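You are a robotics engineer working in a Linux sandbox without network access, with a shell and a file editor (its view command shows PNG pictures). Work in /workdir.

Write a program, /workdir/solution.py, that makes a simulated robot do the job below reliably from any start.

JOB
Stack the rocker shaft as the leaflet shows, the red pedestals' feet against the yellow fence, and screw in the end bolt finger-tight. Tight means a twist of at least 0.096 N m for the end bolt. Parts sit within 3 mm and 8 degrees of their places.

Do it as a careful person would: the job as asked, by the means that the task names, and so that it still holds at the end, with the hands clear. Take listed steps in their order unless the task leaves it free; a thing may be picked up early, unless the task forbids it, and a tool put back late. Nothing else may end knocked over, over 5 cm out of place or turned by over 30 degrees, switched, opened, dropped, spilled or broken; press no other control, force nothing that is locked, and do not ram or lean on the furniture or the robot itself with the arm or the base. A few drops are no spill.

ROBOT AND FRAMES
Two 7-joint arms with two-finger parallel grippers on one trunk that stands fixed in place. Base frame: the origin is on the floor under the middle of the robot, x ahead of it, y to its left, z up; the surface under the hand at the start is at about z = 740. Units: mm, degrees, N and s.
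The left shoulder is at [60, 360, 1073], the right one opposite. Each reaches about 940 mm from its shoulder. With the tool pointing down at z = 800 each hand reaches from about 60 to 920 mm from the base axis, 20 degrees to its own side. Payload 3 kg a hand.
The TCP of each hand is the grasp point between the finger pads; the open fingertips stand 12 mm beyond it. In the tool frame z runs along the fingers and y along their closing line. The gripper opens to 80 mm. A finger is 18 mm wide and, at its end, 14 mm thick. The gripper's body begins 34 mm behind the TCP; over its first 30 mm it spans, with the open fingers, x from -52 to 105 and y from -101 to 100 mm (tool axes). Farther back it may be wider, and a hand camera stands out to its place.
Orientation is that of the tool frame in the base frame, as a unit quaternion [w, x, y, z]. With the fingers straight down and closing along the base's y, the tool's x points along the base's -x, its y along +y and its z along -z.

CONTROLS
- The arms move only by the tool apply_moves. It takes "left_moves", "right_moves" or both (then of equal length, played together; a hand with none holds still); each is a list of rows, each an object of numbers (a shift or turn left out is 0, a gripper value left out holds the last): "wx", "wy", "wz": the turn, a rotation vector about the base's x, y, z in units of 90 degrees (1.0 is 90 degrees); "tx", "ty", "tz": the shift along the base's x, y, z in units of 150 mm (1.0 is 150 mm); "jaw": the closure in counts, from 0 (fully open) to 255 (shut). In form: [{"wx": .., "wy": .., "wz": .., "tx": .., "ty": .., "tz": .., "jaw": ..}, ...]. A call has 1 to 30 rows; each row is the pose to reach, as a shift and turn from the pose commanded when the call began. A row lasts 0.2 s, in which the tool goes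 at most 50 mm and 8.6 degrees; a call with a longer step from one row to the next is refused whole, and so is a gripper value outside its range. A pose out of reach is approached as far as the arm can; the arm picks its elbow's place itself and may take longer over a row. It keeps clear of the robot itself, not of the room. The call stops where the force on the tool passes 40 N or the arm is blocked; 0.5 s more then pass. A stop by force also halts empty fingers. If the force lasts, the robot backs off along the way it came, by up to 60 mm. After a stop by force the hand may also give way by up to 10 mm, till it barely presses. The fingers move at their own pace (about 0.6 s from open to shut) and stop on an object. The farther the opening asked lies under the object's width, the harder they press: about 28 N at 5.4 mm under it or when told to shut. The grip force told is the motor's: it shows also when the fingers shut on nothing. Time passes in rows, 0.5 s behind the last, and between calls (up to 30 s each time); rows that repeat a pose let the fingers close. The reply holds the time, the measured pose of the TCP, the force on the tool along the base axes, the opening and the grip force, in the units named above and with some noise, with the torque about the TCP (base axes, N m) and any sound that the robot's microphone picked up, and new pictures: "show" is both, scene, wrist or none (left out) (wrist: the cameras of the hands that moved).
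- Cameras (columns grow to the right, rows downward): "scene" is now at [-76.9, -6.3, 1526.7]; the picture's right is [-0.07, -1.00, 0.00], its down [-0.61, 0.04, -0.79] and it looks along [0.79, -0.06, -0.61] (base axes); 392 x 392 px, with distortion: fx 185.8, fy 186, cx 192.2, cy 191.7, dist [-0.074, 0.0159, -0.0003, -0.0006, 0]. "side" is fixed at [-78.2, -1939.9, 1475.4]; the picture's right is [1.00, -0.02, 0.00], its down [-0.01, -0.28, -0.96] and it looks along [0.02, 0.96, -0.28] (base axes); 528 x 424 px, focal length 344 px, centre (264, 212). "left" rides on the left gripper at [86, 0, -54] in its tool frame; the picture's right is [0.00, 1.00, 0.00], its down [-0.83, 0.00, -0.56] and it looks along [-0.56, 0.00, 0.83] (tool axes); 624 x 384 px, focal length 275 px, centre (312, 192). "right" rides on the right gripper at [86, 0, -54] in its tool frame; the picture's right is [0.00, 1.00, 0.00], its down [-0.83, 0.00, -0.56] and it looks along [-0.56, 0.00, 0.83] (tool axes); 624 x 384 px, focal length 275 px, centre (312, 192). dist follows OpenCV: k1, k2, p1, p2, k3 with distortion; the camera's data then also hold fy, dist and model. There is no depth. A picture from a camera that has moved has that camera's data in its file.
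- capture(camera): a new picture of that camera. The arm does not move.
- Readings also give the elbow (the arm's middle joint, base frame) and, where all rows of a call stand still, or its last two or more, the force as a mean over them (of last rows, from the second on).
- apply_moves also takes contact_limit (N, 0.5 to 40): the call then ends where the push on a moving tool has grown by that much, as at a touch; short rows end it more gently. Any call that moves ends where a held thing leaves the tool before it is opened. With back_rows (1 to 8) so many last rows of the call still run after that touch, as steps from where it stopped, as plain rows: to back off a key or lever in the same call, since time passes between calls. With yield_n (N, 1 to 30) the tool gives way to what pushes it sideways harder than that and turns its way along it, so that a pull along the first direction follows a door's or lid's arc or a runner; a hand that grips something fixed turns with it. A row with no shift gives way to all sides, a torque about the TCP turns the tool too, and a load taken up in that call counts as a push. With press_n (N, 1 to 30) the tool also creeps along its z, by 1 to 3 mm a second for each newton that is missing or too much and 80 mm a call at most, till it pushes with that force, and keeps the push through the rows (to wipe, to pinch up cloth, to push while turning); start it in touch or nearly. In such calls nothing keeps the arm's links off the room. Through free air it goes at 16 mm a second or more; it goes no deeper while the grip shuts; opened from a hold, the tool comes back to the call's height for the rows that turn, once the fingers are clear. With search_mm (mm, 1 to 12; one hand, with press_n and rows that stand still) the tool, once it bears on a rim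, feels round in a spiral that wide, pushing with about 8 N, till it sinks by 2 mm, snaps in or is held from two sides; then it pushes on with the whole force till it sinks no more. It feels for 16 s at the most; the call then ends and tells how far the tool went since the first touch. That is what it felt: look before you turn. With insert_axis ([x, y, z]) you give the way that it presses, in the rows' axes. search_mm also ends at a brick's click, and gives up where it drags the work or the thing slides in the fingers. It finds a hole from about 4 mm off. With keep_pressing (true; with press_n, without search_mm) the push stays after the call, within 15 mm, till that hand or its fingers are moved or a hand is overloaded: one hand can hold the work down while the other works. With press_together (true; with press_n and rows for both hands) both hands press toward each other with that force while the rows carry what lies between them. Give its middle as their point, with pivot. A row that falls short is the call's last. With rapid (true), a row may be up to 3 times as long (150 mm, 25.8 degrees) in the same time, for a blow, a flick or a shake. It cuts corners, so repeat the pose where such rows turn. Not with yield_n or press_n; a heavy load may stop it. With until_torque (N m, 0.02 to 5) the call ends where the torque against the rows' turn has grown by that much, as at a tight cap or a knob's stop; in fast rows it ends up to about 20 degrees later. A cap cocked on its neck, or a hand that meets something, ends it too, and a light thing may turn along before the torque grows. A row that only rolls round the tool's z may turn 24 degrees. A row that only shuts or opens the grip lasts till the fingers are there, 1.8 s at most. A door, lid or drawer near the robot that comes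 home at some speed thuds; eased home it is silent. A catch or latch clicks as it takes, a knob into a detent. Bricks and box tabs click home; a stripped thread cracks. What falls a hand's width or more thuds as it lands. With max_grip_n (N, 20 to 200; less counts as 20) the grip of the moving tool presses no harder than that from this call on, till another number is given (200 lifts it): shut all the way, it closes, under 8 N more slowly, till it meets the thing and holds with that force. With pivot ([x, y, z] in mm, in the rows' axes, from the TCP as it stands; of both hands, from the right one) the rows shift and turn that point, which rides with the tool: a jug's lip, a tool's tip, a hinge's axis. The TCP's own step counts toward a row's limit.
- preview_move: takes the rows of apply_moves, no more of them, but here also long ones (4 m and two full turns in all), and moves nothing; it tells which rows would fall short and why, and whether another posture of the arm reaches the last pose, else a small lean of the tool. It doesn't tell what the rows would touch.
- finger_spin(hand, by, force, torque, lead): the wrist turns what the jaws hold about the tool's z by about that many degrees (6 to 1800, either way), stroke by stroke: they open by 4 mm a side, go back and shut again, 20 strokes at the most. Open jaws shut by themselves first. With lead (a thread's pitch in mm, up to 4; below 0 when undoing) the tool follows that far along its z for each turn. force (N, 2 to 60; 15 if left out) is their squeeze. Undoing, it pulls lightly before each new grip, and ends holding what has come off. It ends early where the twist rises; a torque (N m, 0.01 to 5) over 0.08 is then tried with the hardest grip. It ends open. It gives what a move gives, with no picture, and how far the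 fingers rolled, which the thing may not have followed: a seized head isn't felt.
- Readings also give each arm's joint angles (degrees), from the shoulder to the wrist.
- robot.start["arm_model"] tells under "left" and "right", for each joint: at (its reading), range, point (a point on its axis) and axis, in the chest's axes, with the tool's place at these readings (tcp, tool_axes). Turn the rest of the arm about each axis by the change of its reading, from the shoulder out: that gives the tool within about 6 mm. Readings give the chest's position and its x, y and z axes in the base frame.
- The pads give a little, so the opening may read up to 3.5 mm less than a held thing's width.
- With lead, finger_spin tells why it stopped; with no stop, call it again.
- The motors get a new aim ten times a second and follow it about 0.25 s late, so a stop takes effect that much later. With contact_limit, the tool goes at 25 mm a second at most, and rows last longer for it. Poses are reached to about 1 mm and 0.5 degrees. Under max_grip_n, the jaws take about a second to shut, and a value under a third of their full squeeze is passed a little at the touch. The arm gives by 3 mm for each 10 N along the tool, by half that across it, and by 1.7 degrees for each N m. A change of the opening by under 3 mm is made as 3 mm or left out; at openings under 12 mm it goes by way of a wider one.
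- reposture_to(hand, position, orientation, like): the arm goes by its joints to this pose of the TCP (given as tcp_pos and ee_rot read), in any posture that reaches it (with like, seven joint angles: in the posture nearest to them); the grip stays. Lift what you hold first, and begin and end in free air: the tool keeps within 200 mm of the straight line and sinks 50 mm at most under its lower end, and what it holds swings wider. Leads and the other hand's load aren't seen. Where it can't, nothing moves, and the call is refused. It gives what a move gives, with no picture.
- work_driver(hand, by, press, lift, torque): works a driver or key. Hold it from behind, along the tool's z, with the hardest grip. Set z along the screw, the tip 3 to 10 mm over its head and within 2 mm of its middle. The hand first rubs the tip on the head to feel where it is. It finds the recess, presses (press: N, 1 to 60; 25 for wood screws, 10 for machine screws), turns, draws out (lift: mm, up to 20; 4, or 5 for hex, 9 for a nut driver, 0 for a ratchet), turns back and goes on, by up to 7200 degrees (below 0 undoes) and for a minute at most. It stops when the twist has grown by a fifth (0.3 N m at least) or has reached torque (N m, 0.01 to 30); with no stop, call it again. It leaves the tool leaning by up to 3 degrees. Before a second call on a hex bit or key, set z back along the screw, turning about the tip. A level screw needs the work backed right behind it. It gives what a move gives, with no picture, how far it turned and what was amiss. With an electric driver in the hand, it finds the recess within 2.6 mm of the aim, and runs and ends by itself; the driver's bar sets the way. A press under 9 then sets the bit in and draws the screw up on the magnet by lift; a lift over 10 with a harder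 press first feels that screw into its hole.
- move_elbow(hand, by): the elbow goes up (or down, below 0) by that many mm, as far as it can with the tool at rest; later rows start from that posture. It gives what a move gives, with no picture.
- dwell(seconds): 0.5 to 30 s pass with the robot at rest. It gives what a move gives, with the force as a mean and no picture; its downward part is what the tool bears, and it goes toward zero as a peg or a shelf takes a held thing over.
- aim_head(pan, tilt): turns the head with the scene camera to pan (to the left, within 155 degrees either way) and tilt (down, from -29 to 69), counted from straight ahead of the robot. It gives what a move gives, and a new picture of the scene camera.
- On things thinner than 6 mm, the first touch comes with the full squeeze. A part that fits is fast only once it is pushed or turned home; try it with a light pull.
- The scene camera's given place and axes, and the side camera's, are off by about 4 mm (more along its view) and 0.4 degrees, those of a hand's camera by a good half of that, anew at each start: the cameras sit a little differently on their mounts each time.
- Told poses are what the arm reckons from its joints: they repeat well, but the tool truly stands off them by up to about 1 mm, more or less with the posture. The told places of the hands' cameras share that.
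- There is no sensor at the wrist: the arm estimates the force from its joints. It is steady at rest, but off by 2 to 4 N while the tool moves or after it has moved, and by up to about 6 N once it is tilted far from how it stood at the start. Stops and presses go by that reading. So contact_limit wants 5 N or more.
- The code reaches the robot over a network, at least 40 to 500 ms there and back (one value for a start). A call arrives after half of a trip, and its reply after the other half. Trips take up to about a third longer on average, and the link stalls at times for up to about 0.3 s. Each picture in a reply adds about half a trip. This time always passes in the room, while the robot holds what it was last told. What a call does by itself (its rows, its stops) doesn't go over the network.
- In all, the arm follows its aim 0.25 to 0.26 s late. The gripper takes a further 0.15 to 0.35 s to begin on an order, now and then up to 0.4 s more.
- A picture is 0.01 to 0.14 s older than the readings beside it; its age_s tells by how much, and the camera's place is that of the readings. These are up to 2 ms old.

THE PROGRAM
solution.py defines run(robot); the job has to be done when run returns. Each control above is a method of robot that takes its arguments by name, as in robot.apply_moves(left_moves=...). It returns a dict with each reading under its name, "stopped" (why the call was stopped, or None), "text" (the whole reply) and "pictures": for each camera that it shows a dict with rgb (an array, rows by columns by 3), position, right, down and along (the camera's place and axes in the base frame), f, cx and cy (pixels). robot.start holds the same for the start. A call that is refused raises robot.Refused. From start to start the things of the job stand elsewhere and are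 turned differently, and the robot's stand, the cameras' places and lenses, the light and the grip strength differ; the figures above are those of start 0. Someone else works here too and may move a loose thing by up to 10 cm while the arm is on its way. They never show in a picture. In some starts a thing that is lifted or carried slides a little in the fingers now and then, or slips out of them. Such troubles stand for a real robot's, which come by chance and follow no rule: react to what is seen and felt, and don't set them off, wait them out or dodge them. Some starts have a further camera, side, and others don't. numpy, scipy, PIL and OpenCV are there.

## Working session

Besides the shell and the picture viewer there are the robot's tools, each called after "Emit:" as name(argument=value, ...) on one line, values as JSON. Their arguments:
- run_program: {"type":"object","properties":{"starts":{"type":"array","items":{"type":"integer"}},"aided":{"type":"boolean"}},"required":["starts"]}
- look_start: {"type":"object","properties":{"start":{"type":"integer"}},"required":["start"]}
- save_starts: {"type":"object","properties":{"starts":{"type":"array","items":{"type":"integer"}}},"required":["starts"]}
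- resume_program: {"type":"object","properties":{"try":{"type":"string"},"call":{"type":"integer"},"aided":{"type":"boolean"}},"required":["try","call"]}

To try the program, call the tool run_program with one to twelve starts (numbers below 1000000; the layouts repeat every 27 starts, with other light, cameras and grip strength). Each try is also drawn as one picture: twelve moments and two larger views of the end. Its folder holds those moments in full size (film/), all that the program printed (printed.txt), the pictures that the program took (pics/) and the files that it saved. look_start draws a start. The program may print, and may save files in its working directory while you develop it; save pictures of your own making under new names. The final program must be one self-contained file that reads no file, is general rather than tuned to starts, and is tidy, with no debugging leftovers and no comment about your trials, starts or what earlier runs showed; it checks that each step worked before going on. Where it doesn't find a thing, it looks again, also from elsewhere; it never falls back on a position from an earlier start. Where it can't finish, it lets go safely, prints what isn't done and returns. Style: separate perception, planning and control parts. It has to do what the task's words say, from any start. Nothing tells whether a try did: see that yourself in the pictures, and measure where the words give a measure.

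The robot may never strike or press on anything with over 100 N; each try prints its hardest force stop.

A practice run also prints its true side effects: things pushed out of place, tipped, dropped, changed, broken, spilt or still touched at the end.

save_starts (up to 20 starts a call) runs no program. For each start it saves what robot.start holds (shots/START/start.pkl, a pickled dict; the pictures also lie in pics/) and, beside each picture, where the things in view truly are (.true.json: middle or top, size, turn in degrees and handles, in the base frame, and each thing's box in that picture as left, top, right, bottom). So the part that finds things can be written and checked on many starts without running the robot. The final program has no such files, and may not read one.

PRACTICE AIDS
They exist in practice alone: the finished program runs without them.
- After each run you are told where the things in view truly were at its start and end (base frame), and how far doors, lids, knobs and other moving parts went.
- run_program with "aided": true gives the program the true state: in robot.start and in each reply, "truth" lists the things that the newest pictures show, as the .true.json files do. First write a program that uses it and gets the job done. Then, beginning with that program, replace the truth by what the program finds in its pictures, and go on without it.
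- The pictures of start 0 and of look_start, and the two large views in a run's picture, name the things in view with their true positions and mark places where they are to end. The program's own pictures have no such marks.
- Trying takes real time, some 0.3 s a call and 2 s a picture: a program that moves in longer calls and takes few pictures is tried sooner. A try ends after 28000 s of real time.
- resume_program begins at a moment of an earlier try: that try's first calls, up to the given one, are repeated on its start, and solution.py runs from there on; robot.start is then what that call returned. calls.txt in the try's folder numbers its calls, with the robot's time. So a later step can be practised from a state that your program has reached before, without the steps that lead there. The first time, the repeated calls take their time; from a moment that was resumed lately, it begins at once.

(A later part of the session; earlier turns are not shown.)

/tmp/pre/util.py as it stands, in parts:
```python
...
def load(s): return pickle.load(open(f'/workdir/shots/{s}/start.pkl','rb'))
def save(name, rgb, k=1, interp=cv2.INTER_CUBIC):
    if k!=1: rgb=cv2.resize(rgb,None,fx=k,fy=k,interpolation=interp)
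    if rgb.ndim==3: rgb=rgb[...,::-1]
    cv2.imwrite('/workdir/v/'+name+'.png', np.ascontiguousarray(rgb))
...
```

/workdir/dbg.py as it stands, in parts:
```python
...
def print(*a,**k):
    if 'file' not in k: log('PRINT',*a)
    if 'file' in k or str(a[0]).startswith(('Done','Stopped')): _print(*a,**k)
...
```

Emit:
run_program(starts=[300,302,304,306,309,314,318,323])

```text
start 300: the program ran to its end; ended at 1636 s after 637 calls; force stops 0; side effects: none; picture: runs/044_start300/film.png
truly, at the start (base frame, mm): exhaust rocker middle [571.0, 148.0, 747.0], turned 163.0 degrees; rocker pedestal middle [697.0, -134.0, 749.0], turned -109.0 degrees; intake rocker middle [620.0, 27.0, 747.0], turned -94.0 degrees; spacer spring middle [777.0, -337.0, 750.0], turned 62.0 degrees; intake rocker middle [645.0, 247.0, 747.0], turned -112.0 degrees; rocker pedestal middle [665.0, -233.0, 749.0], turned -75.0 degrees; exhaust rocker middle [661.0, 121.0, 747.0], turned -76.0 degrees; oil feed banjo middle [635.0, -319.0, 745.0], turned 42.0 degrees; exhaust rocker middle [750.0, 129.0, 747.0], turned -88.0 degrees; rocker pedestal middle [803.0, -119.0, 749.0], turned 25.0 degrees; intake rocker middle [756.0, 238.0, 747.0], turned -81.0 degrees; spacer spring middle [599.0, -63.0, 750.0], turned -169.0 degrees; intake rocker middle [812.0, -38.0, 747.0], turned -174.0 degrees; rocker pedestal middle [812.0, -247.0, 749.0], turned -74.0 degrees; exhaust rocker middle [819.0, 143.0, 747.0], turned -13.0 degrees; peg board middle [489.0, -89.0, 754.0], turned -73.0 degrees
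truly, at the end (base frame, mm): exhaust rocker middle [708.0, -5.0, 781.0], turned -87.0 degrees; rocker pedestal middle [718.0, 0.0, 797.0], turned -90.0 degrees; intake rocker middle [708.0, -5.0, 979.0], turned -89.0 degrees; intake rocker middle [708.0, -5.0, 813.0], turned -87.0 degrees; rocker pedestal middle [718.0, 0.0, 929.0], turned -89.0 degrees; exhaust rocker middle [708.0, -5.0, 913.0], turned -89.0 degrees; exhaust rocker middle [709.0, -5.0, 879.0], turned -90.0 degrees; rocker pedestal middle [718.0, 0.0, 863.0], turned -90.0 degrees; intake rocker middle [708.0, -5.0, 945.0], turned -88.0 degrees; intake rocker middle [708.0, -5.0, 847.0], turned -88.0 degrees; rocker pedestal middle [718.0, 0.0, 995.0], turned -90.0 degrees; exhaust rocker middle [708.0, -5.0, 1011.0], turned -90.0 degrees; thrust washer middle [710.0, 0.0, 1020.0], turned -90.0 degrees; end bolt middle [710.0, 0.0, 1024.0], turned -90.0 degrees; file-fit piston ring middle [330.0, 800.0, 901.0], turned 177.0 degrees
Trouble: the silver rocker isn't where it was left.
Done: the shaft is stacked and its end bolt is tight.

start 302: the program ran to its end; ended at 1488 s after 596 calls; force stops 0; side effects: none; picture: runs/044_start302/film.png
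truly, at the start (base frame, mm): exhaust rocker middle [427.0, 24.0, 747.0], turned 23.0 degrees; rocker pedestal middle [607.0, -191.0, 749.0], turned -83.0 degrees; intake rocker middle [549.0, 51.0, 747.0], turned -169.0 degrees; intake rocker middle [585.0, 155.0, 747.0], turned 70.0 degrees; rocker pedestal middle [646.0, -335.0, 749.0], turned -126.0 degrees; exhaust rocker middle [580.0, -36.0, 747.0], turned -98.0 degrees; oil feed banjo middle [749.0, -307.0, 745.0], turned 51.0 degrees; exhaust rocker middle [686.0, 36.0, 747.0], turned 87.0 degrees; rocker pedestal middle [752.0, -102.0, 749.0], turned 124.0 degrees; intake rocker middle [654.0, 141.0, 747.0], turned -84.0 degrees; spacer spring middle [791.0, -470.0, 750.0], turned -75.0 degrees; intake rocker middle [759.0, -6.0, 747.0], turned -126.0 degrees; rocker pedestal middle [674.0, -254.0, 749.0], turned 13.0 degrees; exhaust rocker middle [691.0, 210.0, 747.0], turned -179.0 degrees; end bolt middle [554.0, -437.0, 751.0], turned 105.0 degrees; peg board middle [421.0, -190.0, 754.0], turned -123.0 degrees
truly, at the end (base frame, mm): exhaust rocker middle [658.0, -105.0, 879.0], turned -90.0 degrees; rocker pedestal middle [668.0, -100.0, 995.0], turned -90.0 degrees; intake rocker middle [658.0, -105.0, 813.0], turned -89.0 degrees; spacer spring middle [660.0, -100.0, 830.0], turned 169.0 degrees; intake rocker middle [658.0, -105.0, 847.0], turned -89.0 degrees; rocker pedestal middle [668.0, -100.0, 863.0], turned -90.0 degrees; exhaust rocker middle [659.0, -105.0, 781.0], turned -89.0 degrees; oil feed banjo middle [653.0, -100.0, 896.0], turned -89.0 degrees; copper ring middle [660.0, -100.0, 903.0], turned 170.0 degrees; exhaust rocker middle [659.0, -105.0, 913.0], turned -89.0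 degrees; rocker pedestal middle [668.0, -100.0, 929.0], turned -91.0 degrees; intake rocker middle [658.0, -105.0, 979.0], turned -90.0 degrees; spacer spring middle [661.0, -100.0, 962.0], turned 78.0 degrees; intake rocker middle [658.0, -105.0, 945.0], turned -89.0 degrees; rocker pedestal middle [668.0, -100.0, 797.0], turned -90.0 degrees; exhaust rocker middle [658.0, -105.0, 1011.0], turned -90.0 degrees
Done: the shaft is stacked and its end bolt is tight.

start 304: the program ran to its end; ended at 2119 s after 859 calls; force stops 0; side effects: none; picture: runs/044_start304/film.png
truly, at the start (base frame, mm): exhaust rocker middle [588.0, 155.0, 747.0], turned -105.0 degrees; rocker pedestal middle [730.0, -197.0, 749.0], turned 1.0 degrees; intake rocker middle [550.0, -41.0, 747.0], turned 134.0 degrees; spacer spring middle [705.0, -475.0, 750.0], turned -168.0 degrees; intake rocker middle [574.0, 62.0, 747.0], turned -81.0 degrees; rocker pedestal middle [624.0, -277.0, 749.0], turned -168.0 degrees; exhaust rocker middle [670.0, 0.0, 747.0], turned -50.0 degrees; copper ring middle [491.0, -160.0, 766.0], turned -86.0 degrees; oil feed banjo middle [634.0, -86.0, 745.0], turned -176.0 degrees; copper ring middle [492.0, -210.0, 766.0], turned -95.0 degrees; exhaust rocker middle [746.0, 34.0, 747.0], turned -86.0 degrees; rocker pedestal middle [793.0, -276.0, 749.0], turned -165.0 degrees; intake rocker middle [666.0, 133.0, 747.0], turned -93.0 degrees; spacer spring middle [805.0, -203.0, 750.0], turned 47.0 degrees; intake rocker middle [821.0, -58.0, 747.0], turned -85.0 degrees; rocker pedestal middle [661.0, -376.0, 749.0], turned 56.0 degrees
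truly, at the end (base frame, mm): exhaust rocker middle [708.0, -105.0, 781.0], turned -90.0 degrees; rocker pedestal middle [718.0, -100.0, 995.0], turned -91.0 degrees; intake rocker middle [709.0, -105.0, 813.0], turned -89.0 degrees; spacer spring middle [710.0, -100.0, 962.0], turned -100.0 degrees; intake rocker middle [708.0, -105.0, 847.0], turned -87.0 degrees; rocker pedestal middle [718.0, -100.0, 797.0], turned -91.0 degrees; exhaust rocker middle [709.0, -105.0, 913.0], turned -88.0 degrees; oil feed banjo middle [703.0, -100.0, 896.0], turned -88.0 degrees; copper ring middle [710.0, -100.0, 903.0], turned -34.0 degrees; exhaust rocker middle [708.0, -105.0, 879.0], turned -89.0 degrees; rocker pedestal middle [718.0, -100.0, 863.0], turned -90.0 degrees; intake rocker middle [709.0, -105.0, 945.0], turned -88.0 degrees; spacer spring middle [710.0, -99.0, 830.0], turned 100.0 degrees; intake rocker middle [708.0, -105.0, 979.0], turned -90.0 degrees; rocker pedestal middle [718.0, -100.0, 929.0], turned -91.0 degrees; exhaust rocker middle [708.0, -105.0, 1011.0], turned -90.0 degrees
Trouble: the blue spring needs another approach.
Trouble: it slipped out of the fingers.
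Trouble: the brass banjo isn't where it was left.
Trouble: the brass banjo isn't where it was left.
Trouble: it slipped out of the fingers.
Done: the shaft is stacked and its end bolt is tight.

start 306: the program ran to its end; ended at 1900 s after 546 calls; force stops 0; side effects: none; picture: runs/044_start306/film.png
truly, at the start (base frame, mm): exhaust rocker middle [460.0, -2.0, 747.0], turned -147.0 degrees; rocker pedestal middle [730.0, -236.0, 749.0], turned -150.0 degrees; intake rocker middle [558.0, -59.0, 747.0], turned -90.0 degrees; spacer spring middle [516.0, -279.0, 750.0], turned 4.0 degrees; intake rocker middle [557.0, 126.0, 747.0], turned -126.0 degrees; rocker pedestal middle [691.0, -310.0, 749.0], turned -158.0 degrees; exhaust rocker middle [624.0, 6.0, 747.0], turned 47.0 degrees; copper ring middle [605.0, -180.0, 766.0], turned -84.0 degrees; oil feed banjo middle [436.0, -201.0, 745.0], turned -72.0 degrees; copper ring middle [607.0, -230.0, 766.0], turned -93.0 degrees; exhaust rocker middle [753.0, 33.0, 747.0], turned 138.0 degrees; rocker pedestal middle [826.0, -232.0, 749.0], turned 142.0 degrees; intake rocker middle [621.0, 131.0, 747.0], turned -92.0 degrees; spacer spring middle [573.0, -444.0, 750.0], turned 115.0 degrees; intake rocker middle [800.0, -123.0, 747.0], turned 94.0 degrees; rocker pedestal middle [718.0, -384.0, 749.0], turned -41.0 degrees
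truly, at the end (base frame, mm): exhaust rocker middle [708.0, -105.0, 879.0], turned -89.0 degrees; rocker pedestal middle [730.0, -236.0, 749.0], turned -150.0 degrees; intake rocker middle [708.0, -105.0, 813.0], turned -88.0 degrees; spacer spring middle [710.0, -101.0, 830.0], turned 77.0 degrees; intake rocker middle [708.0, -105.0, 847.0], turned -88.0 degrees; rocker pedestal middle [718.0, -100.0, 863.0], turned -90.0 degrees; exhaust rocker middle [709.0, -105.0, 781.0], turned -88.0 degrees; oil feed banjo middle [703.0, -100.0, 896.0], turned -89.0 degrees; copper ring middle [642.0, -85.0, 749.0], turned -166.0 degrees; exhaust rocker middle [753.0, 33.0, 747.0], turned 138.0 degrees; rocker pedestal middle [718.0, -100.0, 797.0], turned -88.0 degrees; intake rocker middle [621.0, 131.0, 747.0], turned -92.0 degrees; spacer spring middle [573.0, -444.0, 750.0], turned 115.0 degrees; intake rocker middle [775.0, -269.0, 747.0], turned 92.0 degrees; rocker pedestal middle [718.0, -384.0, 749.0], turned -41.0 degrees; exhaust rocker middle [844.0, 107.0, 747.0], turned -102.0 degrees
Trouble: it slipped out of the fingers.
Trouble: the copper ring isn't where it was left.
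Trouble: the copper ring needs another approach.
Trouble: the copper ring needs another approach.
Trouble: the copper ring needs another approach.
Trouble: the copper ring needs another approach.
Trouble: the copper ring needs another approach.
Trouble: the copper ring needs another approach.
Trouble: the copper ring needs another approach.
Trouble: the copper ring needs another approach.
Trouble: the fingertip didn't land on it.
Trouble: the copper ring needs another approach.
Trouble: the copper ring needs another approach.
Trouble: the copper ring needs another approach.
Trouble: the fingertip didn't land on it.
Trouble: the copper ring needs another approach.
Trouble: the fingertip didn't land on it.
Trouble: the copper ring needs another approach.
Trouble: the copper ring needs another approach.
Stopped because the copper ring doesn't get to its place. Not done: fit the copper ring, fit the black rocker, fit the red pedestal, fit the silver rocker, fit the blue spring, fit the silver rocker, fit the red pedestal, fit the black rocker, fit the black washer, fit the end bolt.

start 309: the program ran to its end; ended at 2182 s after 811 calls; force stops 0; side effects: none; picture: runs/044_start309/film.png
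truly, at the start (base frame, mm): exhaust rocker middle [514.0, 97.0, 747.0], turned 16.0 degrees; rocker pedestal middle [577.0, -148.0, 749.0], turned -112.0 degrees; intake rocker middle [544.0, -28.0, 747.0], turned 52.0 degrees; spacer spring middle [779.0, -83.0, 750.0], turned 170.0 degrees; intake rocker middle [524.0, 234.0, 747.0], turned -114.0 degrees; rocker pedestal middle [604.0, -226.0, 749.0], turned -90.0 degrees; exhaust rocker middle [632.0, 113.0, 747.0], turned -101.0 degrees; copper ring middle [455.0, -20.0, 766.0], turned -92.0 degrees; oil feed banjo middle [863.0, -21.0, 745.0], turned -8.0 degrees; copper ring middle [450.0, -70.0, 766.0], turned -101.0 degrees; exhaust rocker middle [723.0, 97.0, 747.0], turned 112.0 degrees; rocker pedestal middle [671.0, -225.0, 749.0], turned 73.0 degrees; intake rocker middle [676.0, 212.0, 747.0], turned 114.0 degrees; spacer spring middle [710.0, -391.0, 750.0], turned -29.0 degrees; intake rocker middle [759.0, 6.0, 747.0], turned -154.0 degrees; rocker pedestal middle [666.0, -298.0, 749.0], turned -168.0 degrees
truly, at the end (base frame, mm): exhaust rocker middle [658.0, -5.0, 781.0], turned -88.0 degrees; rocker pedestal middle [668.0, 0.0, 797.0], turned -90.0 degrees; intake rocker middle [658.0, -5.0, 979.0], turned -91.0 degrees; spacer spring middle [660.0, 0.0, 830.0], turned -123.0 degrees; intake rocker middle [658.0, -5.0, 813.0], turned -89.0 degrees; rocker pedestal middle [668.0, 0.0, 863.0], turned -92.0 degrees; exhaust rocker middle [658.0, -5.0, 1011.0], turned -91.0 degrees; exhaust rocker middle [658.0, -5.0, 879.0], turned -89.0 degrees; rocker pedestal middle [668.0, 0.0, 929.0], turned -90.0 degrees; intake rocker middle [658.0, -5.0, 847.0], turned -90.0 degrees; intake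 rocker middle [658.0, -5.0, 945.0], turned -89.0 degrees; rocker pedestal middle [668.0, 0.0, 995.0], turned -91.0 degrees; exhaust rocker middle [658.0, -5.0, 913.0], turned -89.0 degrees; end bolt middle [660.0, 0.0, 1024.0], turned 150.0 degrees
Trouble: the brass banjo isn't where it was left.
Trouble: the blue spring needs another approach.
Trouble: the silver rocker isn't where it was left.
Trouble: it slipped out of the fingers.
Trouble: it slipped out of the fingers.
Trouble: it slipped out of the fingers.
Trouble: the silver rocker needs another approach.
Trouble: it slipped out of the fingers.
Done: the shaft is stacked and its end bolt is tight.

start 314: the program ran to its end; ended at 2188 s after 880 calls; force stops 0; side effects: none; picture: runs/044_start314/film.png
truly, at the start (base frame, mm): exhaust rocker middle [543.0, 131.0, 747.0], turned 61.0 degrees; rocker pedestal middle [703.0, -158.0, 749.0], turned -127.0 degrees; intake rocker middle [578.0, -12.0, 747.0], turned -137.0 degrees; spacer spring middle [838.0, -208.0, 750.0], turned 111.0 degrees; intake rocker middle [656.0, 181.0, 747.0], turned -91.0 degrees; rocker pedestal middle [706.0, -255.0, 749.0], turned 116.0 degrees; exhaust rocker middle [671.0, 84.0, 747.0], turned -88.0 degrees; copper ring middle [591.0, -216.0, 766.0], turned -72.0 degrees; oil feed banjo middle [517.0, -262.0, 745.0], turned -49.0 degrees; copper ring middle [604.0, -264.0, 766.0], turned -81.0 degrees; exhaust rocker middle [775.0, 78.0, 747.0], turned -98.0 degrees; rocker pedestal middle [778.0, -201.0, 749.0], turned -168.0 degrees; intake rocker middle [745.0, 166.0, 747.0], turned -79.0 degrees; spacer spring middle [582.0, -96.0, 750.0], turned -83.0 degrees; intake rocker middle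 [787.0, -20.0, 747.0], turned -115.0 degrees; rocker pedestal middle [815.0, -326.0, 749.0], turned -100.0 degrees
truly, at the end (base frame, mm): exhaust rocker middle [708.0, -55.0, 879.0], turned -87.0 degrees; rocker pedestal middle [718.0, -51.0, 929.0], turned -92.0 degrees; intake rocker middle [709.0, -55.0, 813.0], turned -89.0 degrees; intake rocker middle [708.0, -55.0, 847.0], turned -88.0 degrees; rocker pedestal middle [718.0, -50.0, 797.0], turned -91.0 degrees; exhaust rocker middle [709.0, -55.0, 781.0], turned -88.0 degrees; oil feed banjo middle [703.0, -50.0, 896.0], turned -91.0 degrees; exhaust rocker middle [709.0, -55.0, 913.0], turned -89.0 degrees; rocker pedestal middle [718.0, -50.0, 863.0], turned -91.0 degrees; intake rocker middle [708.0, -55.0, 945.0], turned -89.0 degrees; intake rocker middle [708.0, -55.0, 979.0], turned -91.0 degrees; rocker pedestal middle [718.0, -50.0, 995.0], turned -91.0 degrees; exhaust rocker middle [708.0, -55.0, 1011.0], turned -91.0 degrees; thrust washer middle [710.0, -50.0, 1020.0], turned -97.0 degrees; end bolt middle [710.0, -50.0, 1024.0], turned -150.0 degrees; peg board middle [610.0, -289.0, 754.0], turned -76.0 degrees
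Trouble: it has slid in the fingers.
Trouble: it slipped out of the fingers.
Trouble: it slipped out of the fingers.
Trouble: it slipped out of the fingers.
Trouble: it slipped out of the fingers.
Trouble: it slipped out of the fingers.
Trouble: it has slid in the fingers.
Trouble: it has slid in the fingers.
Done: the shaft is stacked and its end bolt is tight.

start 318: the program ran to its end; ended at 2090 s after 744 calls; force stops 0; side effects: none; picture: runs/044_start318/film.png
truly, at the start (base frame, mm): exhaust rocker middle [614.0, 132.0, 747.0], turned 87.0 degrees; rocker pedestal middle [702.0, -201.0, 749.0], turned -27.0 degrees; intake rocker middle [530.0, -70.0, 747.0], turned -2.0 degrees; spacer spring middle [855.0, -81.0, 750.0], turned 34.0 degrees; intake rocker middle [680.0, 117.0, 747.0], turned -90.0 degrees; rocker pedestal middle [702.0, -344.0, 749.0], turned -113.0 degrees; exhaust rocker middle [654.0, -7.0, 747.0], turned -82.0 degrees; copper ring middle [521.0, -146.0, 766.0], turned -56.0 degrees; oil feed banjo middle [799.0, -487.0, 745.0], turned 84.0 degrees; copper ring middle [546.0, -189.0, 766.0], turned -65.0 degrees; exhaust rocker middle [774.0, 34.0, 747.0], turned -62.0 degrees; rocker pedestal middle [772.0, -252.0, 749.0], turned -93.0 degrees; intake rocker middle [740.0, 125.0, 747.0], turned -113.0 degrees; spacer spring middle [841.0, -298.0, 750.0], turned 84.0 degrees; intake rocker middle [795.0, -102.0, 747.0], turned 78.0 degrees; rocker pedestal middle [813.0, -350.0, 749.0], turned -71.0 degrees
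truly, at the end (base frame, mm): exhaust rocker middle [709.0, -105.0, 781.0], turned -89.0 degrees; rocker pedestal middle [718.0, -100.0, 995.0], turned -91.0 degrees; intake rocker middle [708.0, -105.0, 945.0], turned -89.0 degrees; spacer spring middle [710.0, -100.0, 830.0], turned 33.0 degrees; intake rocker middle [709.0, -105.0, 813.0], turned -89.0 degrees; rocker pedestal middle [718.0, -100.0, 863.0], turned -92.0 degrees; exhaust rocker middle [708.0, -105.0, 879.0], turned -89.0 degrees; oil feed banjo middle [703.0, -100.0, 896.0], turned -89.0 degrees; copper ring middle [710.0, -100.0, 903.0], turned -12.0 degrees; exhaust rocker middle [708.0, -105.0, 913.0], turned -89.0 degrees; rocker pedestal middle [718.0, -100.0, 797.0], turned -90.0 degrees; intake rocker middle [708.0, -105.0, 979.0], turned -90.0 degrees; spacer spring middle [710.0, -100.0, 962.0], turned 122.0 degrees; intake rocker middle [708.0, -105.0, 847.0], turned -89.0 degrees; rocker pedestal middle [718.0, -100.0, 929.0], turned -91.0 degrees; exhaust rocker middle [708.0, -105.0, 1011.0], turned -91.0 degrees
truly, parts that move: balancing scale switch turns from 0 (shut) to 56 (open) degrees: -0 at the start, -0 to -0 on the way, -0 at the end
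Done: the shaft is stacked and its end bolt is tight.

start 323: the program ran to its end; ended at 3018 s after 1065 calls; force stops 0; side effects: none; picture: runs/044_start323/film.png
truly, at the start (base frame, mm): exhaust rocker middle [543.0, 58.0, 747.0], turned 152.0 degrees; rocker pedestal middle [706.0, -192.0, 749.0], turned 156.0 degrees; intake rocker middle [560.0, -63.0, 747.0], turned 94.0 degrees; spacer spring middle [487.0, -104.0, 750.0], turned 151.0 degrees; intake rocker middle [667.0, 149.0, 747.0], turned -80.0 degrees; rocker pedestal middle [727.0, -302.0, 749.0], turned 73.0 degrees; exhaust rocker middle [674.0, 10.0, 747.0], turned 98.0 degrees; copper ring middle [605.0, -225.0, 766.0], turned -86.0 degrees; oil feed banjo middle [582.0, -470.0, 745.0], turned -47.0 degrees; copper ring middle [605.0, -275.0, 766.0], turned -95.0 degrees; exhaust rocker middle [608.0, -65.0, 747.0], turned -94.0 degrees; rocker pedestal middle [783.0, -210.0, 749.0], turned 25.0 degrees; intake rocker middle [764.0, 109.0, 747.0], turned -57.0 degrees; spacer spring middle [814.0, -127.0, 750.0], turned 81.0 degrees; intake rocker middle [798.0, -1.0, 747.0], turned 104.0 degrees; rocker pedestal middle [731.0, -371.0, 749.0], turned 164.0 degrees
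truly, at the end (base frame, mm): exhaust rocker middle [708.0, -105.0, 781.0], turned -89.0 degrees; rocker pedestal middle [718.0, -100.0, 797.0], turned -92.0 degrees; intake rocker middle [708.0, -105.0, 813.0], turned -88.0 degrees; spacer spring middle [709.0, -100.0, 830.0], turned -146.0 degrees; intake rocker middle [708.0, -105.0, 847.0], turned -87.0 degrees; rocker pedestal middle [720.0, -333.0, 749.0], turned 117.0 degrees; exhaust rocker middle [708.0, -105.0, 913.0], turned -88.0 degrees; oil feed banjo middle [703.0, -100.0, 896.0], turned -90.0 degrees; exhaust rocker middle [708.0, -105.0, 879.0], turned -88.0 degrees; rocker pedestal middle [718.0, -100.0, 863.0], turned -90.0 degrees; intake rocker middle [708.0, -105.0, 945.0], turned -88.0 degrees; spacer spring middle [710.0, -100.0, 962.0], turned 125.0 degrees; intake rocker middle [486.0, 169.0, 754.0], turned 84.0 degrees; rocker pedestal middle [718.0, -100.0, 929.0], turned -91.0 degrees; exhaust rocker middle [835.0, 128.0, 747.0], turned -77.0 degrees; thrust washer middle [605.0, -325.0, 766.0], turned -84.0 degrees
Trouble: it slipped out of the fingers.
Trouble: it slipped out of the fingers.
Trouble: the way back is blocked.
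Trouble: the silver rocker needs another approach.
Trouble: the silver rocker needs another approach.
Trouble: the fingertip didn't land on it.
Trouble: the hand touched something.
Trouble: the silver rocker needs another approach.
Trouble: the fingertip didn't land on it.
Trouble: the place for it isn't free.
Trouble: it slipped out of the fingers.
Trouble: the place for it isn't free.
Trouble: the place for it isn't free.
Trouble: the blue spring needs another approach.
Trouble: there is no way to get at the silver rocker.
Trouble: the hand touched something.
Trouble: there is no way to get at the silver rocker.
Trouble: there is no way to get at the silver rocker.
Trouble: there is no way to get at the silver rocker.
Trouble: there is no way to get at the silver rocker.
Trouble: there is no way to get at the silver rocker.
Trouble: there is no way to get at the silver rocker.
Trouble: there is no way to get at the silver rocker.
Stopped because the silver rocker doesn't get to its place. Not done: fit the silver rocker, fit the red pedestal, fit the black rocker, fit the black washer, fit the end bolt.
```

```bash
cd /workdir; for s in 300 302 304 306 309 314 318 323; do echo $s $(stat -c %y runs/044_start$s/printed.txt runs/044_start$s/film.png | cut -c12-19); done; ls runs/044_start323/pics | tail -42 | grep png | tr '\n' ' '; echo; ls runs/044_start306/pics | grep png | tail -40 | tr '\n' ' '; tail -3 runs/044_start306/calls.txt | cut -c1-300; cat src/b_parts.py | sed -n 60,170p
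```

```text
300 13:50:49 00:00:00
302 13:48:35 00:00:00
304 13:58:00 00:00:00
306 13:59:45 00:00:00
309 13:59:18 00:00:00
314 13:57:54 00:00:00
318 13:56:04 00:00:00
323 14:30:48 00:00:00
938_right.png 952_right.png 953_right.png 954_right.png 955_right.png 956_right.png 963_left.png 964_left.png 965_left.png 966_left.png 967_left.png 975_right.png 985_right.png 986_right.png 987_right.png 988_right.png 989_right.png 995_left.png 996_left.png 997_left.png 998_left.png 
472_left.png 473_left.png 474_left.png 475_left.png 476_left.png 483_right.png 484_right.png 485_right.png 486_right.png 487_right.png 493_right.png 506_left.png 516_right.png 520_right.png 521_right.png 533_right.png 534_right.png 535_right.png 536_right.png 537_right.png 543_left.png 544_left.png 545_left.png 546_left.png 547_left.png 553_left.png 563_right.png 564_right.png 576_right.png 577_right.png 578_right.png 579_right.png 580_right.png 586_left.png 587_left.png 588_left.png 589_left.png 590_left.png 597_right.png 602_right.png 544 1896.2 s apply_moves
545 1897.3 s apply_moves
546 1900.2 s apply_moves

BLACK_ROCKER = Kind("black rocker", "any", 14,
                    slabs=((circle(12.45), 0.8, 13.2), (ROCKER_TAIL, 2.2, 11.8), (ROCKER_ARM, 2.7, 11.3)),
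                    rods=ROCKER_RODS, bore=6.8, falls=((180, 180), (90, 163), (90, 5)), sure=0.46)
SILVER_ROCKER = replace(BLACK_ROCKER, name="silver rocker")
PEDESTAL = Kind("red pedestal", "red", 18,
                slabs=((np.r_[PEDESTAL_NOSE, [[23, -19], [30, -19], [30, 19], [23, 19]]], 0, 18),),
                falls=((90, 0), (90, 103.8)), sure=0.62)
BANJO = Kind("brass banjo", "brass", 10, slabs=((circle(13.45), 0.7, 9.3),),
             rods=(((-19, 0, 5), (-14, 0, 5), 4.4), ((-28.5, 0, 5), (-20, 0, 5), 2.8)), sure=0.58)
SPRING = disc("blue spring", "blue", 10.3, 20, 1.2, bore=7.4, falls=((90, 0),))
RING = disc("copper ring", "copper", 11.5, 5, 0.7, falls=((90, 0),))
WASHER = disc("black washer", "grey", 14, 4, 0.5)
BOLT = Kind("end bolt", "grey", 22,
            slabs=((circle(11.8), 9.8, 12.2), (HEXAGON * 8.3, 12.2, 20.6), (HEXAGON * 7.2, 21.85, 21.9)),
            rods=(((0, 0, 3), (0, 0, 9.5), 3.8), ((0, 0, 0), (0, 0, 2.5), 2.3)),
            bore=0, falls=((109, 0), (102, 30), (44, 0), (44, 20), (44, 40), (180, 0)), sure=0.39)
RACK = Kind("rack", "wood", 12, slabs=((rectangle(-24, 24, -98, 98), 0, 12),), bore=0)
RACK_TOP = 14.0
PEGS = np.array([[0, y, 24.0] for y in (-75, -25, 25, 75)])  # where the rack carries a part

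HALF_STACK = (BLACK_ROCKER, PEDESTAL, SILVER_ROCKER, SPRING, SILVER_ROCKER, PEDESTAL, BLACK_ROCKER)
STACK = (*HALF_STACK, RING, BANJO, RING, *HALF_STACK, WASHER)

# The stand, about the shaft's axis with x toward the fence; heights are above the table.
SHAFT_RADIUS, SHAFT_TOP, COLLAR_TOP, FENCE_TOP = 7.0, 282.0, 34.0, 270.0
PLATE_RIM, PLATE_TOP = 8.0, 10.0  # its edge is chamfered
PLATE = rectangle(-59, 59, -59, 59)
FENCE = rectangle(30.5, 41, -20, 20)
LEAFLET_HEIGHT, LEAFLET_LEAN = 275.0, 0.56  # it leans back by this much for each mm up
SHAFT_END = Kind("shaft", "grey", 0, slabs=((circle(SHAFT_RADIUS), -1.3, -1.2),),
                 rods=(((0, 0, -30), (0, 0, -2), SHAFT_RADIUS),), bore=4.0)
STAND = Kind("stand", "grey", FENCE_TOP, slabs=((PLATE, 0, PLATE_RIM), (FENCE, PLATE_RIM, FENCE_TOP - 1)), bore=0)
# All that the hand must keep clear of on the stand and on the rack.
STAND_BULK = Kind("stand", "grey", SHAFT_TOP, slabs=(
    (1.025 * PLATE, 0, PLATE_TOP), (FENCE, 0, FENCE_TOP), (circle(SHAFT_RADIUS, 8), 0, SHAFT_TOP),
    (rectangle(-28, 30, -27, 27), 0, 29), (rectangle(41, 57, -4, 4), 0, 70),
    *((circle(6, 6) + corner, 0, 15) for corner in 0.83 * PLATE)))
RACK_BULK = Kind("rack", "wood", RACK_TOP, slabs=(
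    (RACK.slabs[0][0], 0, RACK_TOP), *((circle(8, 8) + peg[:2], 0, 28) for peg in PEGS)))


@dataclass(eq=False)
class Thing:
    """A kind at a pose: spun about its bore, then tilted about y, then turned about the vertical."""
    kind: Kind
    place: np.ndarray
    yaw: float = 0.0
    tilt: float = 0.0
    spin: float = 0.0

    @property
    def axes(self):
        return rot_z(self.yaw) @ rot_y(self.tilt) @ rot_z(self.spin)

    @property
    def middle(self):
        return self.world(self.kind.height / 2 * UP)

    @property
    def floor(self):
        return round(self.world(self.kind.corners)[:, 2].min())

    @property
    def spot(self):
        return np.r_[self.middle[:2], self.floor]

    @property
    def on_plate(self):
        return self.floor == TABLE + PLATE_TOP

    @property
    def upright(self):
        return abs(self.tilt) < 25

    @property
    def leaning(self):
        """Whether it is the bolt, resting on its tip and its flange."""
        return self.kind is BOLT and 25 < self.tilt < 70

    @property
    def on_its_head(self):
        return self.kind is BOLT and self.tilt > 170

    def world(self, points):
        return np.asarray(points, float) @ self.axes.T + self.place


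def resting(kind, spot, yaw, tilt=0.0, spin=0.0):
    """A thing that lies with its middle over this spot."""
    thing = Thing(kind, np.zeros(3), yaw, tilt, spin) if tilt else Thing(kind, np.zeros(3), wrap(yaw + spin))
    return replace(thing, place=spot - np.r_[thing.middle[:2], thing.world(kind.corners)[:, 2].min()])


@dataclass
class Scene:
    """What is known of the table."""
    stand: Thing
    shaft_ends: dict             # where each hand finds the middle of the shaft's end
    stack: list                  # what sits on the shaft
    things: list = None          # what lies about
    leaflets: np.ndarray = None  # points along their feet
    spots: np.ndarray = None     # places on the table top, well away from its edges

    @property
    def parts(self):
        return [thing for thing in self.things if thing.kind is not RACK]

    @property
    def seat(self):
        return TABLE + COLLAR_TOP + sum(thing.kind.height for thing in self.stack)
```

View /workdir/runs/044_start323/film.png

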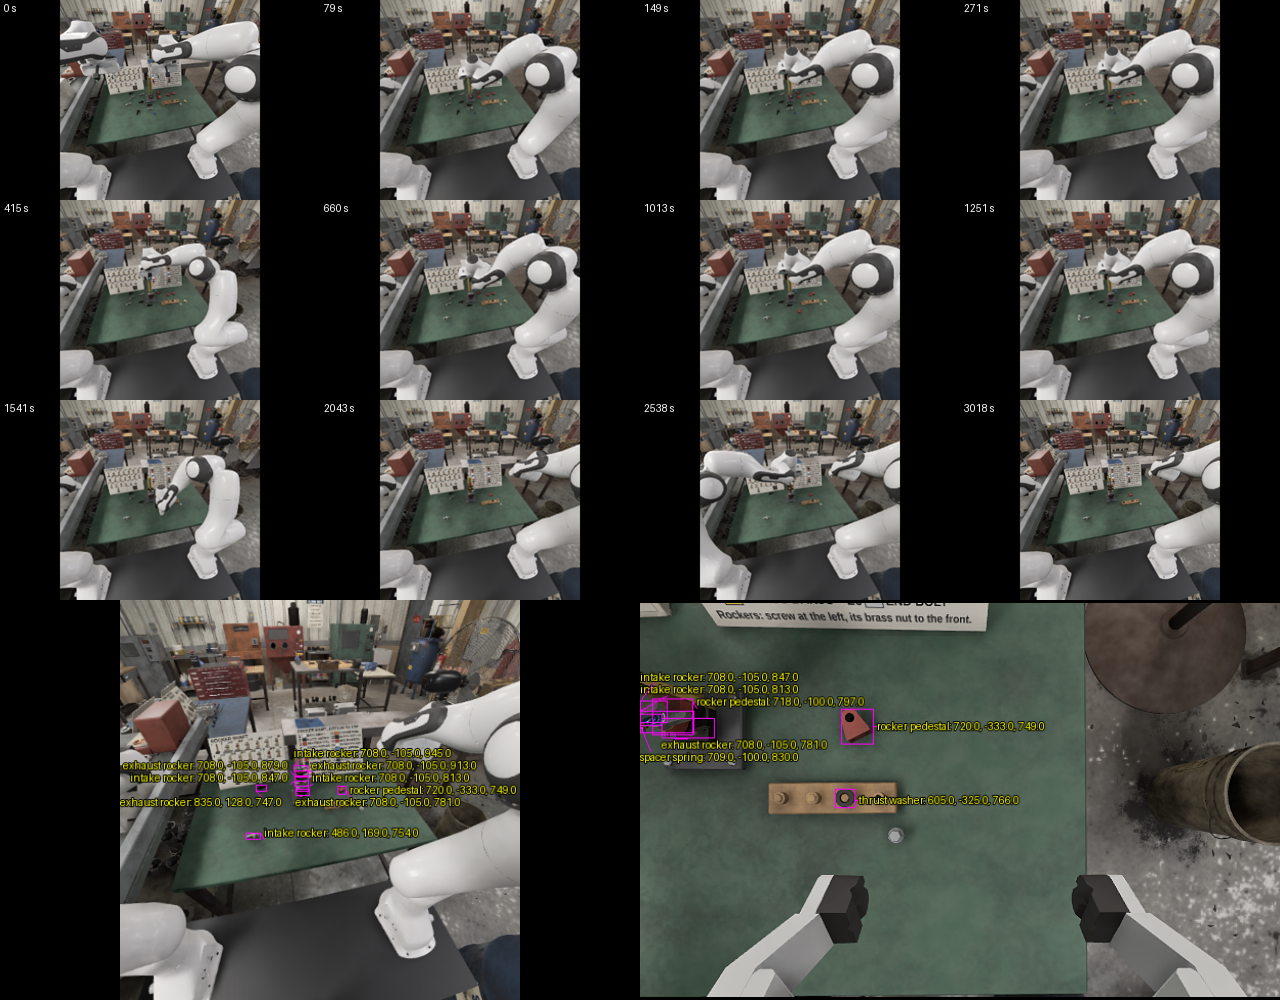

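```bash
cd /workdir; cat src/e_look.py; sed -n 150,302p src/e_find.py
```

```text
# ======================================================================================================
# Perception: close looks at a part on the table, in the hand and on the shaft
# ======================================================================================================

SEEN = 0.3  # under this score, close views don't show a thing


def table_spots(surroundings):
    """Places on the table top, well away from its edges."""
    beyond = np.pad(surroundings[10:], ((10, 0), (0, 0)), constant_values=True)  # the map begins at about the near edge
    cells = np.argwhere(~grown(beyond, 75)[::10, ::10]) * 10
    return np.c_[MAP_CORNER + MAP_CELL * cells, np.full(len(cells), TABLE)]


def on_table(views, thing):
    """The exact pose of a thing that should lie about there; None if it doesn't."""
    kind = thing.kind
    trials = [confirm(views, thing)]
    if trials[0][1] < kind.sure + 0.1 or not thing.upright or kind is BOLT:
        trials.append(any_pose(views, kind, thing.spot))
    elif kind.slabs is BLACK_ROCKER.slabs:  # upside down it looks much the same
        trials.append(confirm(views, resting(kind, trials[0][0].spot, trials[0][0].yaw + 180, *kind.falls[0])))
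    found, score = likeliest(views, trials)[0]
    if kind is BOLT and found.upright:
        found.yaw = thing.yaw + wrap(6 * (found.yaw - thing.yaw)) / 6
    found = fit_thing(views, found, (2, 2, 0.01, 4, 6 if found.leaning else 0.001))
    if found.on_its_head:
        found.yaw = thing.yaw
    if kind.round and not found.upright and abs(wrap(found.yaw - thing.yaw)) > 90:  # on its side, its ends are alike
        found = resting(kind, found.spot, found.yaw + 180, found.tilt)
    least = max(SEEN if abs(found.tilt - thing.tilt) < 25 else SEEN + 0.07, kind.sure - 0.15)
    return found if score > least else None


def in_hand(gripped, view, expected):
    """The pose of a held part, by how its edges have moved since the picture of the grip; None if they aren't found."""
    points, tangents = visible_edges(expected, gripped.eye)
    normals = normals_of(*(gripped.project(expected.world(p)) for p in (points, points + 0.1 * tangents)))
    band, centre = span(4, 1)[:, None, None] * normals, expected.middle
    doubt = 0.07 if expected.kind.round else 0.02  # a change of the light can make a ring seem to have moved

    def posed(change):
        thing = replace(expected, yaw=expected.yaw + change[3], tilt=expected.tilt + change[4])
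        return replace(thing, place=thing.place + centre - thing.middle + change[:3])

    def profiles(picture, change):
        pixels = (picture.project(posed(change).world(points)) + band).astype(np.float32)
        strength = sum(cv2.remap(image.astype(np.float32), pixels, None, cv2.INTER_LINEAR) * share
                       for image, share in zip(picture.grain, doubled(normals)))
        return unit((strength - strength.mean(0)).ravel())

    def cost(change):
        return doubt * np.log1p(np.sum((change / [1, 0.7, 2, 4, 5]) ** 2)) - before @ profiles(view, change)

    before = profiles(gripped, np.zeros(5))
    rough = min(grid([-2, 0, 2], [0], np.arange(-8, 3), span(6, 6), span(20, 4)), key=cost)
    simplex = rough + np.r_[np.zeros((1, 5)), np.diag([0.6, 0.4, 0.6, 2, 2])]
    best = minimize(cost, rough, method="Nelder-Mead", options=dict(initial_simplex=simplex, xatol=0.05, fatol=0.001))
    return posed(best.x) if -best.fun > 0.8 * SEEN else None


def on_shaft(view, target):
    """The height and turn of a part on the shaft; None if it isn't seen."""
    yaws = [0] if target.kind.round else np.arange(-75, 52, 3)
    found, score = match_thing([view], target, grid(span(1, 1), span(1, 1), np.arange(-2, 12)), yaws)
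    return fit_thing([view], found, (0.7, 0.7, 2, 4, 0.01)) if score > SEEN else None
    for outline in footprint(thing.kind) if thing.upright else [None]:
        corners = map_cells(thing.world(thing.kind.corners if outline is None else prism(outline, 0, 0)))
        paint(mask, corners[ConvexHull(corners).vertices])
    return mask > 0


def find_surroundings(table_map):
    """The part of the map that is not table top, and points along the feet of the leaflets."""
    solid = (table_map.colour("any", TABLE) > 0.5) & ~grown(covered_by(table_map.stand), 25)
    unseen = np.isnan(table_map.layers(lambda view: view.light, TABLE)[0]) & ~grown(covered_by(table_map.stand), 25)
    large = cv2.morphologyEx(cv2.medianBlur((solid | unseen).astype(np.uint8), 5), cv2.MORPH_OPEN, np.ones((61, 61)),
                             borderType=cv2.BORDER_REPLICATE)
    first = int(map_cells(table_map.stand.place)[0])
    behind = (large * solid)[first:]
    feet = [(first + behind[:, column].argmax(), column) for column in range(0, MAP_SHAPE[1], 3)
            if behind[:, column].any() and not behind[:40, column].any()]
    return large > 0, MAP_CORNER + MAP_CELL * np.reshape(feet, (-1, 2))


def confirm(views, rough):
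    """The pose that the edges in these views give to a roughly placed thing, and how well edges and colour agree."""
    kind = rough.kind
    if kind.round and rough.upright:
        turns = [0]
    else:
        turns = span(3, 1.5) if kind is RACK else span(24, 12) if kind is BOLT and rough.upright else span(12, 6)
    thing, _ = match_thing(views, rough, grid(span(9, 1.5), span(9, 1.5), [0]), turns)
    thing, score = match_thing(views, thing, grid(span(1, 0.5), span(1, 0.5), [0]), np.array(turns) / 4,
                               span(7, 7) if thing.leaning else [0])
    return thing, score * ramp(colour_share(views, thing), 0.2, 0.45)


def likeliest(views, trials):
    """These poses of one thing with their scores, in order: one that explains more edges counts for more."""
    def weight(thing, score):
        return (score - CHANCE) * np.sqrt(sum(len(visible_edges(thing, view.eye)[0]) for view in views))
    return sorted(trials, key=lambda trial: -weight(*trial))


def any_pose(views, kind, spot):
    """The best of all the poses in which a thing may lie on about this spot."""
    shifts = grid(span(14, 2), span(14, 2), [0])
    trials = [match_thing(views[:2], resting(kind, spot, yaw, *fall), shifts) for fall in ((0, 0), *kind.falls)
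              for yaw in range(-180, 180, 360 if kind.round and not fall[0] else 15)]
    return likeliest(views, [confirm(views, thing) for thing, _ in likeliest(views[:2], trials)[:5]])[0]


def second_guess(views, thing, score):
    """This pose with its score, or a likelier one if it leaves room for doubt."""
    if score > thing.kind.sure + 0.08 or not thing.kind.falls:
        return thing, score
    return likeliest(views, [(thing, score), any_pose(views, thing.kind, thing.spot)])[0]


class Finder:
    """Explains the table map thing by thing."""

    def __init__(self, table_map, surroundings, refuted):
        self.map, self.refuted = table_map, refuted
        behind = int(map_cells(table_map.stand.place)[0] + 60 / MAP_CELL)
        border = grown(surroundings, 40)
        border[behind:] = grown(np.maximum.accumulate(surroundings[behind:]), 6)
        border = np.pad(border[:-35, 35:-35], ((0, 35), (35, 35)), constant_values=True)
        plate = covered_by(table_map.stand)
        self.floors = {TABLE: ~(border | grown(plate, 1.5)), TABLE + PLATE_TOP: grown(plate, 20) & grown(~plate, 40)}
        self.things = []

    def keep_best(self, trials, count, least):
        kept = []
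        for thing, score in sorted(trials, key=lambda trial: -trial[1]):
            if len(kept) < count and score > least and self.floors[thing.floor][covered_by(thing)].mean() > 0.55:
                kept.append(thing)
                for free in self.floors.values():
                    free &= ~grown(covered_by(thing), 2)
        self.things += kept
        return kept

    def blots(self, kind, shape, least, most):
        """Places where the colour of this kind stands out in that shape, each with its contrast and best views."""
        found = []
        for floor in self.floors.keys() - {TABLE + PLATE_TOP}:
            colour = "grey" if kind.colour == "any" and floor != TABLE else kind.colour
            image = self.map.colour(colour, floor + SHOWS_BEST[kind]) * self.floors[floor]
            found += search(image, shape, floor, least)[:most]
        return [(rough, contrast, self.map.best_views(rough.place)) for rough, contrast in found]

    def collect(self, kind, count):
        """Keep up to `count` things of this kind that leave no doubt."""
        blots = self.blots(kind, kind, 0.25 if kind.round else 0.4, 3 * count + 3) if count > 0 else []
        trials = [(views, *confirm(views, rough)) for rough, _, views in blots]
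        return self.keep_best([second_guess(*trial) for trial in trials if trial[2] > kind.sure], count, kind.sure)

    def collect_fallen(self, kind, count):
        """The same for things that may have fallen over, so that any blot of their colour is worth a try."""
        blots = self.blots(kind, SPRING, 0.15, count + 2 + len(self.refuted)) if count > 0 else []
        trials = [(*any_pose(views, kind, rough.place), contrast) for rough, contrast, views in blots]
        if sum(score > kind.sure and not self.misses(thing) for thing, score, _ in trials) < count and kind is not RACK:
            trials += [(thing, score, 0.6) for thing, score in self.try_plate(kind) if score > 0.36]
        trials = [(thing, score + contrast / 2 - 0.15 * self.misses(thing)) for thing, score, contrast in trials
                  if score > kind.sure or not self.misses(thing)]
        return self.keep_best(trials, count, 0.35)

    def try_plate(self, kind):
        """The best poses all round the stand's plate, against whose grey not every colour stands out."""
        spots = [spot for spot in grid(span(50, 25), span(50, 25), [PLATE_TOP]) if np.abs(spot).max() == 50]
        return [any_pose(self.map.best_views(spot), kind, spot) for spot in self.map.stand.world(spots)]

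    def misses(self, thing):
        return sum(np.linalg.norm(thing.spot - spot) < 20 for spot in self.refuted)

    def top(self, channel, thing, radius):
        """What each view shows in this channel on a circle round the bore."""
        points = thing.middle + np.c_[circle(radius), np.full(24, thing.kind.height / 2)]
        return self.map.sample(lambda view: getattr(view, channel), points)

    def collect_from_pegs(self, rack):
        self.floors[TABLE + RACK_TOP] = grown(covered_by(rack), 14)
        for place in rack.world(PEGS):
            views, shifts = self.map.best_views(place), grid(span(3, 0.5), span(3, 0.5), [0])
            peg = Thing(RING, place)
            duller = np.median(self.top("warm", peg, 20)) - np.median(self.top("warm", peg, 10)) > 0.06
            thing, score = match_thing(views, Thing(WASHER if duller else RING, place), shifts)
            if score > thing.kind.sure:
                self.things.append(thing)
            # Even a bare peg is left out of later searches, as it looks like a ring.
            self.floors[TABLE + RACK_TOP] &= ~grown(covered_by(peg), 8 if thing in self.things else 3)

    def tell_rockers_apart(self, rockers, blacks, silvers):
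        """Glare can make a black rocker look pale, so each counts as dark as its darkest view.

        Where the shade tells little, as of one on its side, the number of each kind decides."""
        shades = [(self.top("light", rocker, 9.8).min() - DARK) * (0.05 if rocker.tilt == 90 else 1)
                  for rocker in rockers]
        for rank, index in enumerate(np.argsort(shades)):
            by_number = len(rockers) == blacks + silvers and abs(shades[index]) < 0.15
            black = rank < blacks if by_number else shades[index] < 0
            rockers[index].kind = BLACK_ROCKER if black else SILVER_ROCKER


def find_things(table_map, surroundings, wanted, refuted=()):
    """The rack, and of each kind as many parts as the list `wanted` holds, if the map shows so many.

    Near the `refuted` spots a faint likeness doesn't count."""
    finder = Finder(table_map, surroundings, refuted)
    finder.collect(PEDESTAL, wanted.count(PEDESTAL))  # first, as their red is near to the rack's brown
    for rack in finder.collect(RACK, 1) or finder.collect_fallen(RACK, 1):
        finder.collect_from_pegs(rack)
    shapes = [BLACK_ROCKER if kind is SILVER_ROCKER else kind for kind in wanted]
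    for collect, kind in product((finder.collect, finder.collect_fallen), SHOWS_BEST):
        collect(kind, shapes.count(kind) - sum(thing.kind is kind for thing in finder.things))
    rockers = [thing for thing in finder.things if thing.kind is BLACK_ROCKER]
    finder.tell_rockers_apart(rockers, wanted.count(BLACK_ROCKER), wanted.count(SILVER_ROCKER))
    return finder.things
```

```bash
cd /workdir; cat > t73.py <<'E'
import json,glob,numpy as np,cv2,sys,os,re
from util import save
def crops(run,P,n,R,k):
    F=sorted(glob.glob(f'runs/{run}/pics/*.png'),key=lambda f:int(re.findall(r'(\d+)_\w+\.png',f)[0])); out=[]
    for f in F:
        j=json.load(open(f[:-3]+'json'))
        if 'position' not in j: print(j.keys()); break
        d=np.array(P)-j['position']; z=d@j['along']
        if z<20: continue
        u,v=j['cx']+j['f']*(d@j['right'])/z,j['cy']+j['f']*(d@j['down'])/z
        if 15<u<609 and 15<v<369: out.append((f,u,v,z))
    near=[o for o in out if o[3]<260][-n:]; far=[o for o in out if o[3]>=260][-(12-len(near)):]; T=[]
    for f,u,v,z in (near+far)[:12]:
        im=cv2.imread(f)[...,::-1]; r=R*275/z; s=150/r
        c=cv2.warpAffine(im,np.array([[s,0,150-s*u],[0,s,150-s*v]]),(300,300),flags=cv2.INTER_CUBIC); c=(255*(c/255)**.8).astype(np.uint8).copy()
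        cv2.putText(c,os.path.basename(f)[:-4]+f' {z:.0f}',(3,14),0,.5,(255,255,0)); T.append(c)
    T+=[0*T[0]]*(12-len(T)); save(k,np.vstack([np.hstack(T[i:i+4]) for i in (0,4,8)]))
crops('044_start323',[486,169,754],8,55,'a'); crops('044_start306',[642,-85,749],8,45,'b')
E
python t73.py; ls runs/044_start306/pics | wc -l; sed -n 40,59p src/b_parts.py
```

```text
290
            inner = grid(*(np.arange(low, high, 8) for low, high in zip(outline.min(0), outline.max(0))))
            inner = inner[(inner @ hull[:, :2].T + hull[:, 2]).max(1) < 0]
            pieces += [along_outline(outline, z, 4)[0] for z in heights] + [prism(inner, bottom, top)]
        return np.vstack(pieces)

    @cached_property
    def rims(self):
        return [along_outline(outline, top, 2.5) for outline, _, top in self.slabs]


def disc(name, colour, radius, height, chamfer, **more):
    return Kind(name, colour, height, slabs=((circle(radius), chamfer, height - chamfer),), round=True, **more)


ROCKER_TAIL = np.array([[-8.8, -9], [-2.2, -35.8], [3.9, -38.9], [8.6, -33.9], [6.2, -27.6], [9, -9]])
ROCKER_ARM = np.array([[8.7, 9], [5.2, 20], [-5.2, 20], [-8.7, 9]])
ROCKER_RODS = (((-5.5, 24, 7), (5.5, 24, 7), 4.4), ((6, 24, 7), (14, 24, 7), 2), ((-16, 24, 7), (-11, 24, 7), 2),
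               ((-10.5, 24, 7), (-6, 24, 7), 4.8))
HEXAGON = circle(1, 6)[::-1, ::-1]
PEDESTAL_NOSE = 13 * np.array([[np.cos(angle), np.sin(angle)] for angle in np.radians(np.linspace(104, 256, 11))])
```

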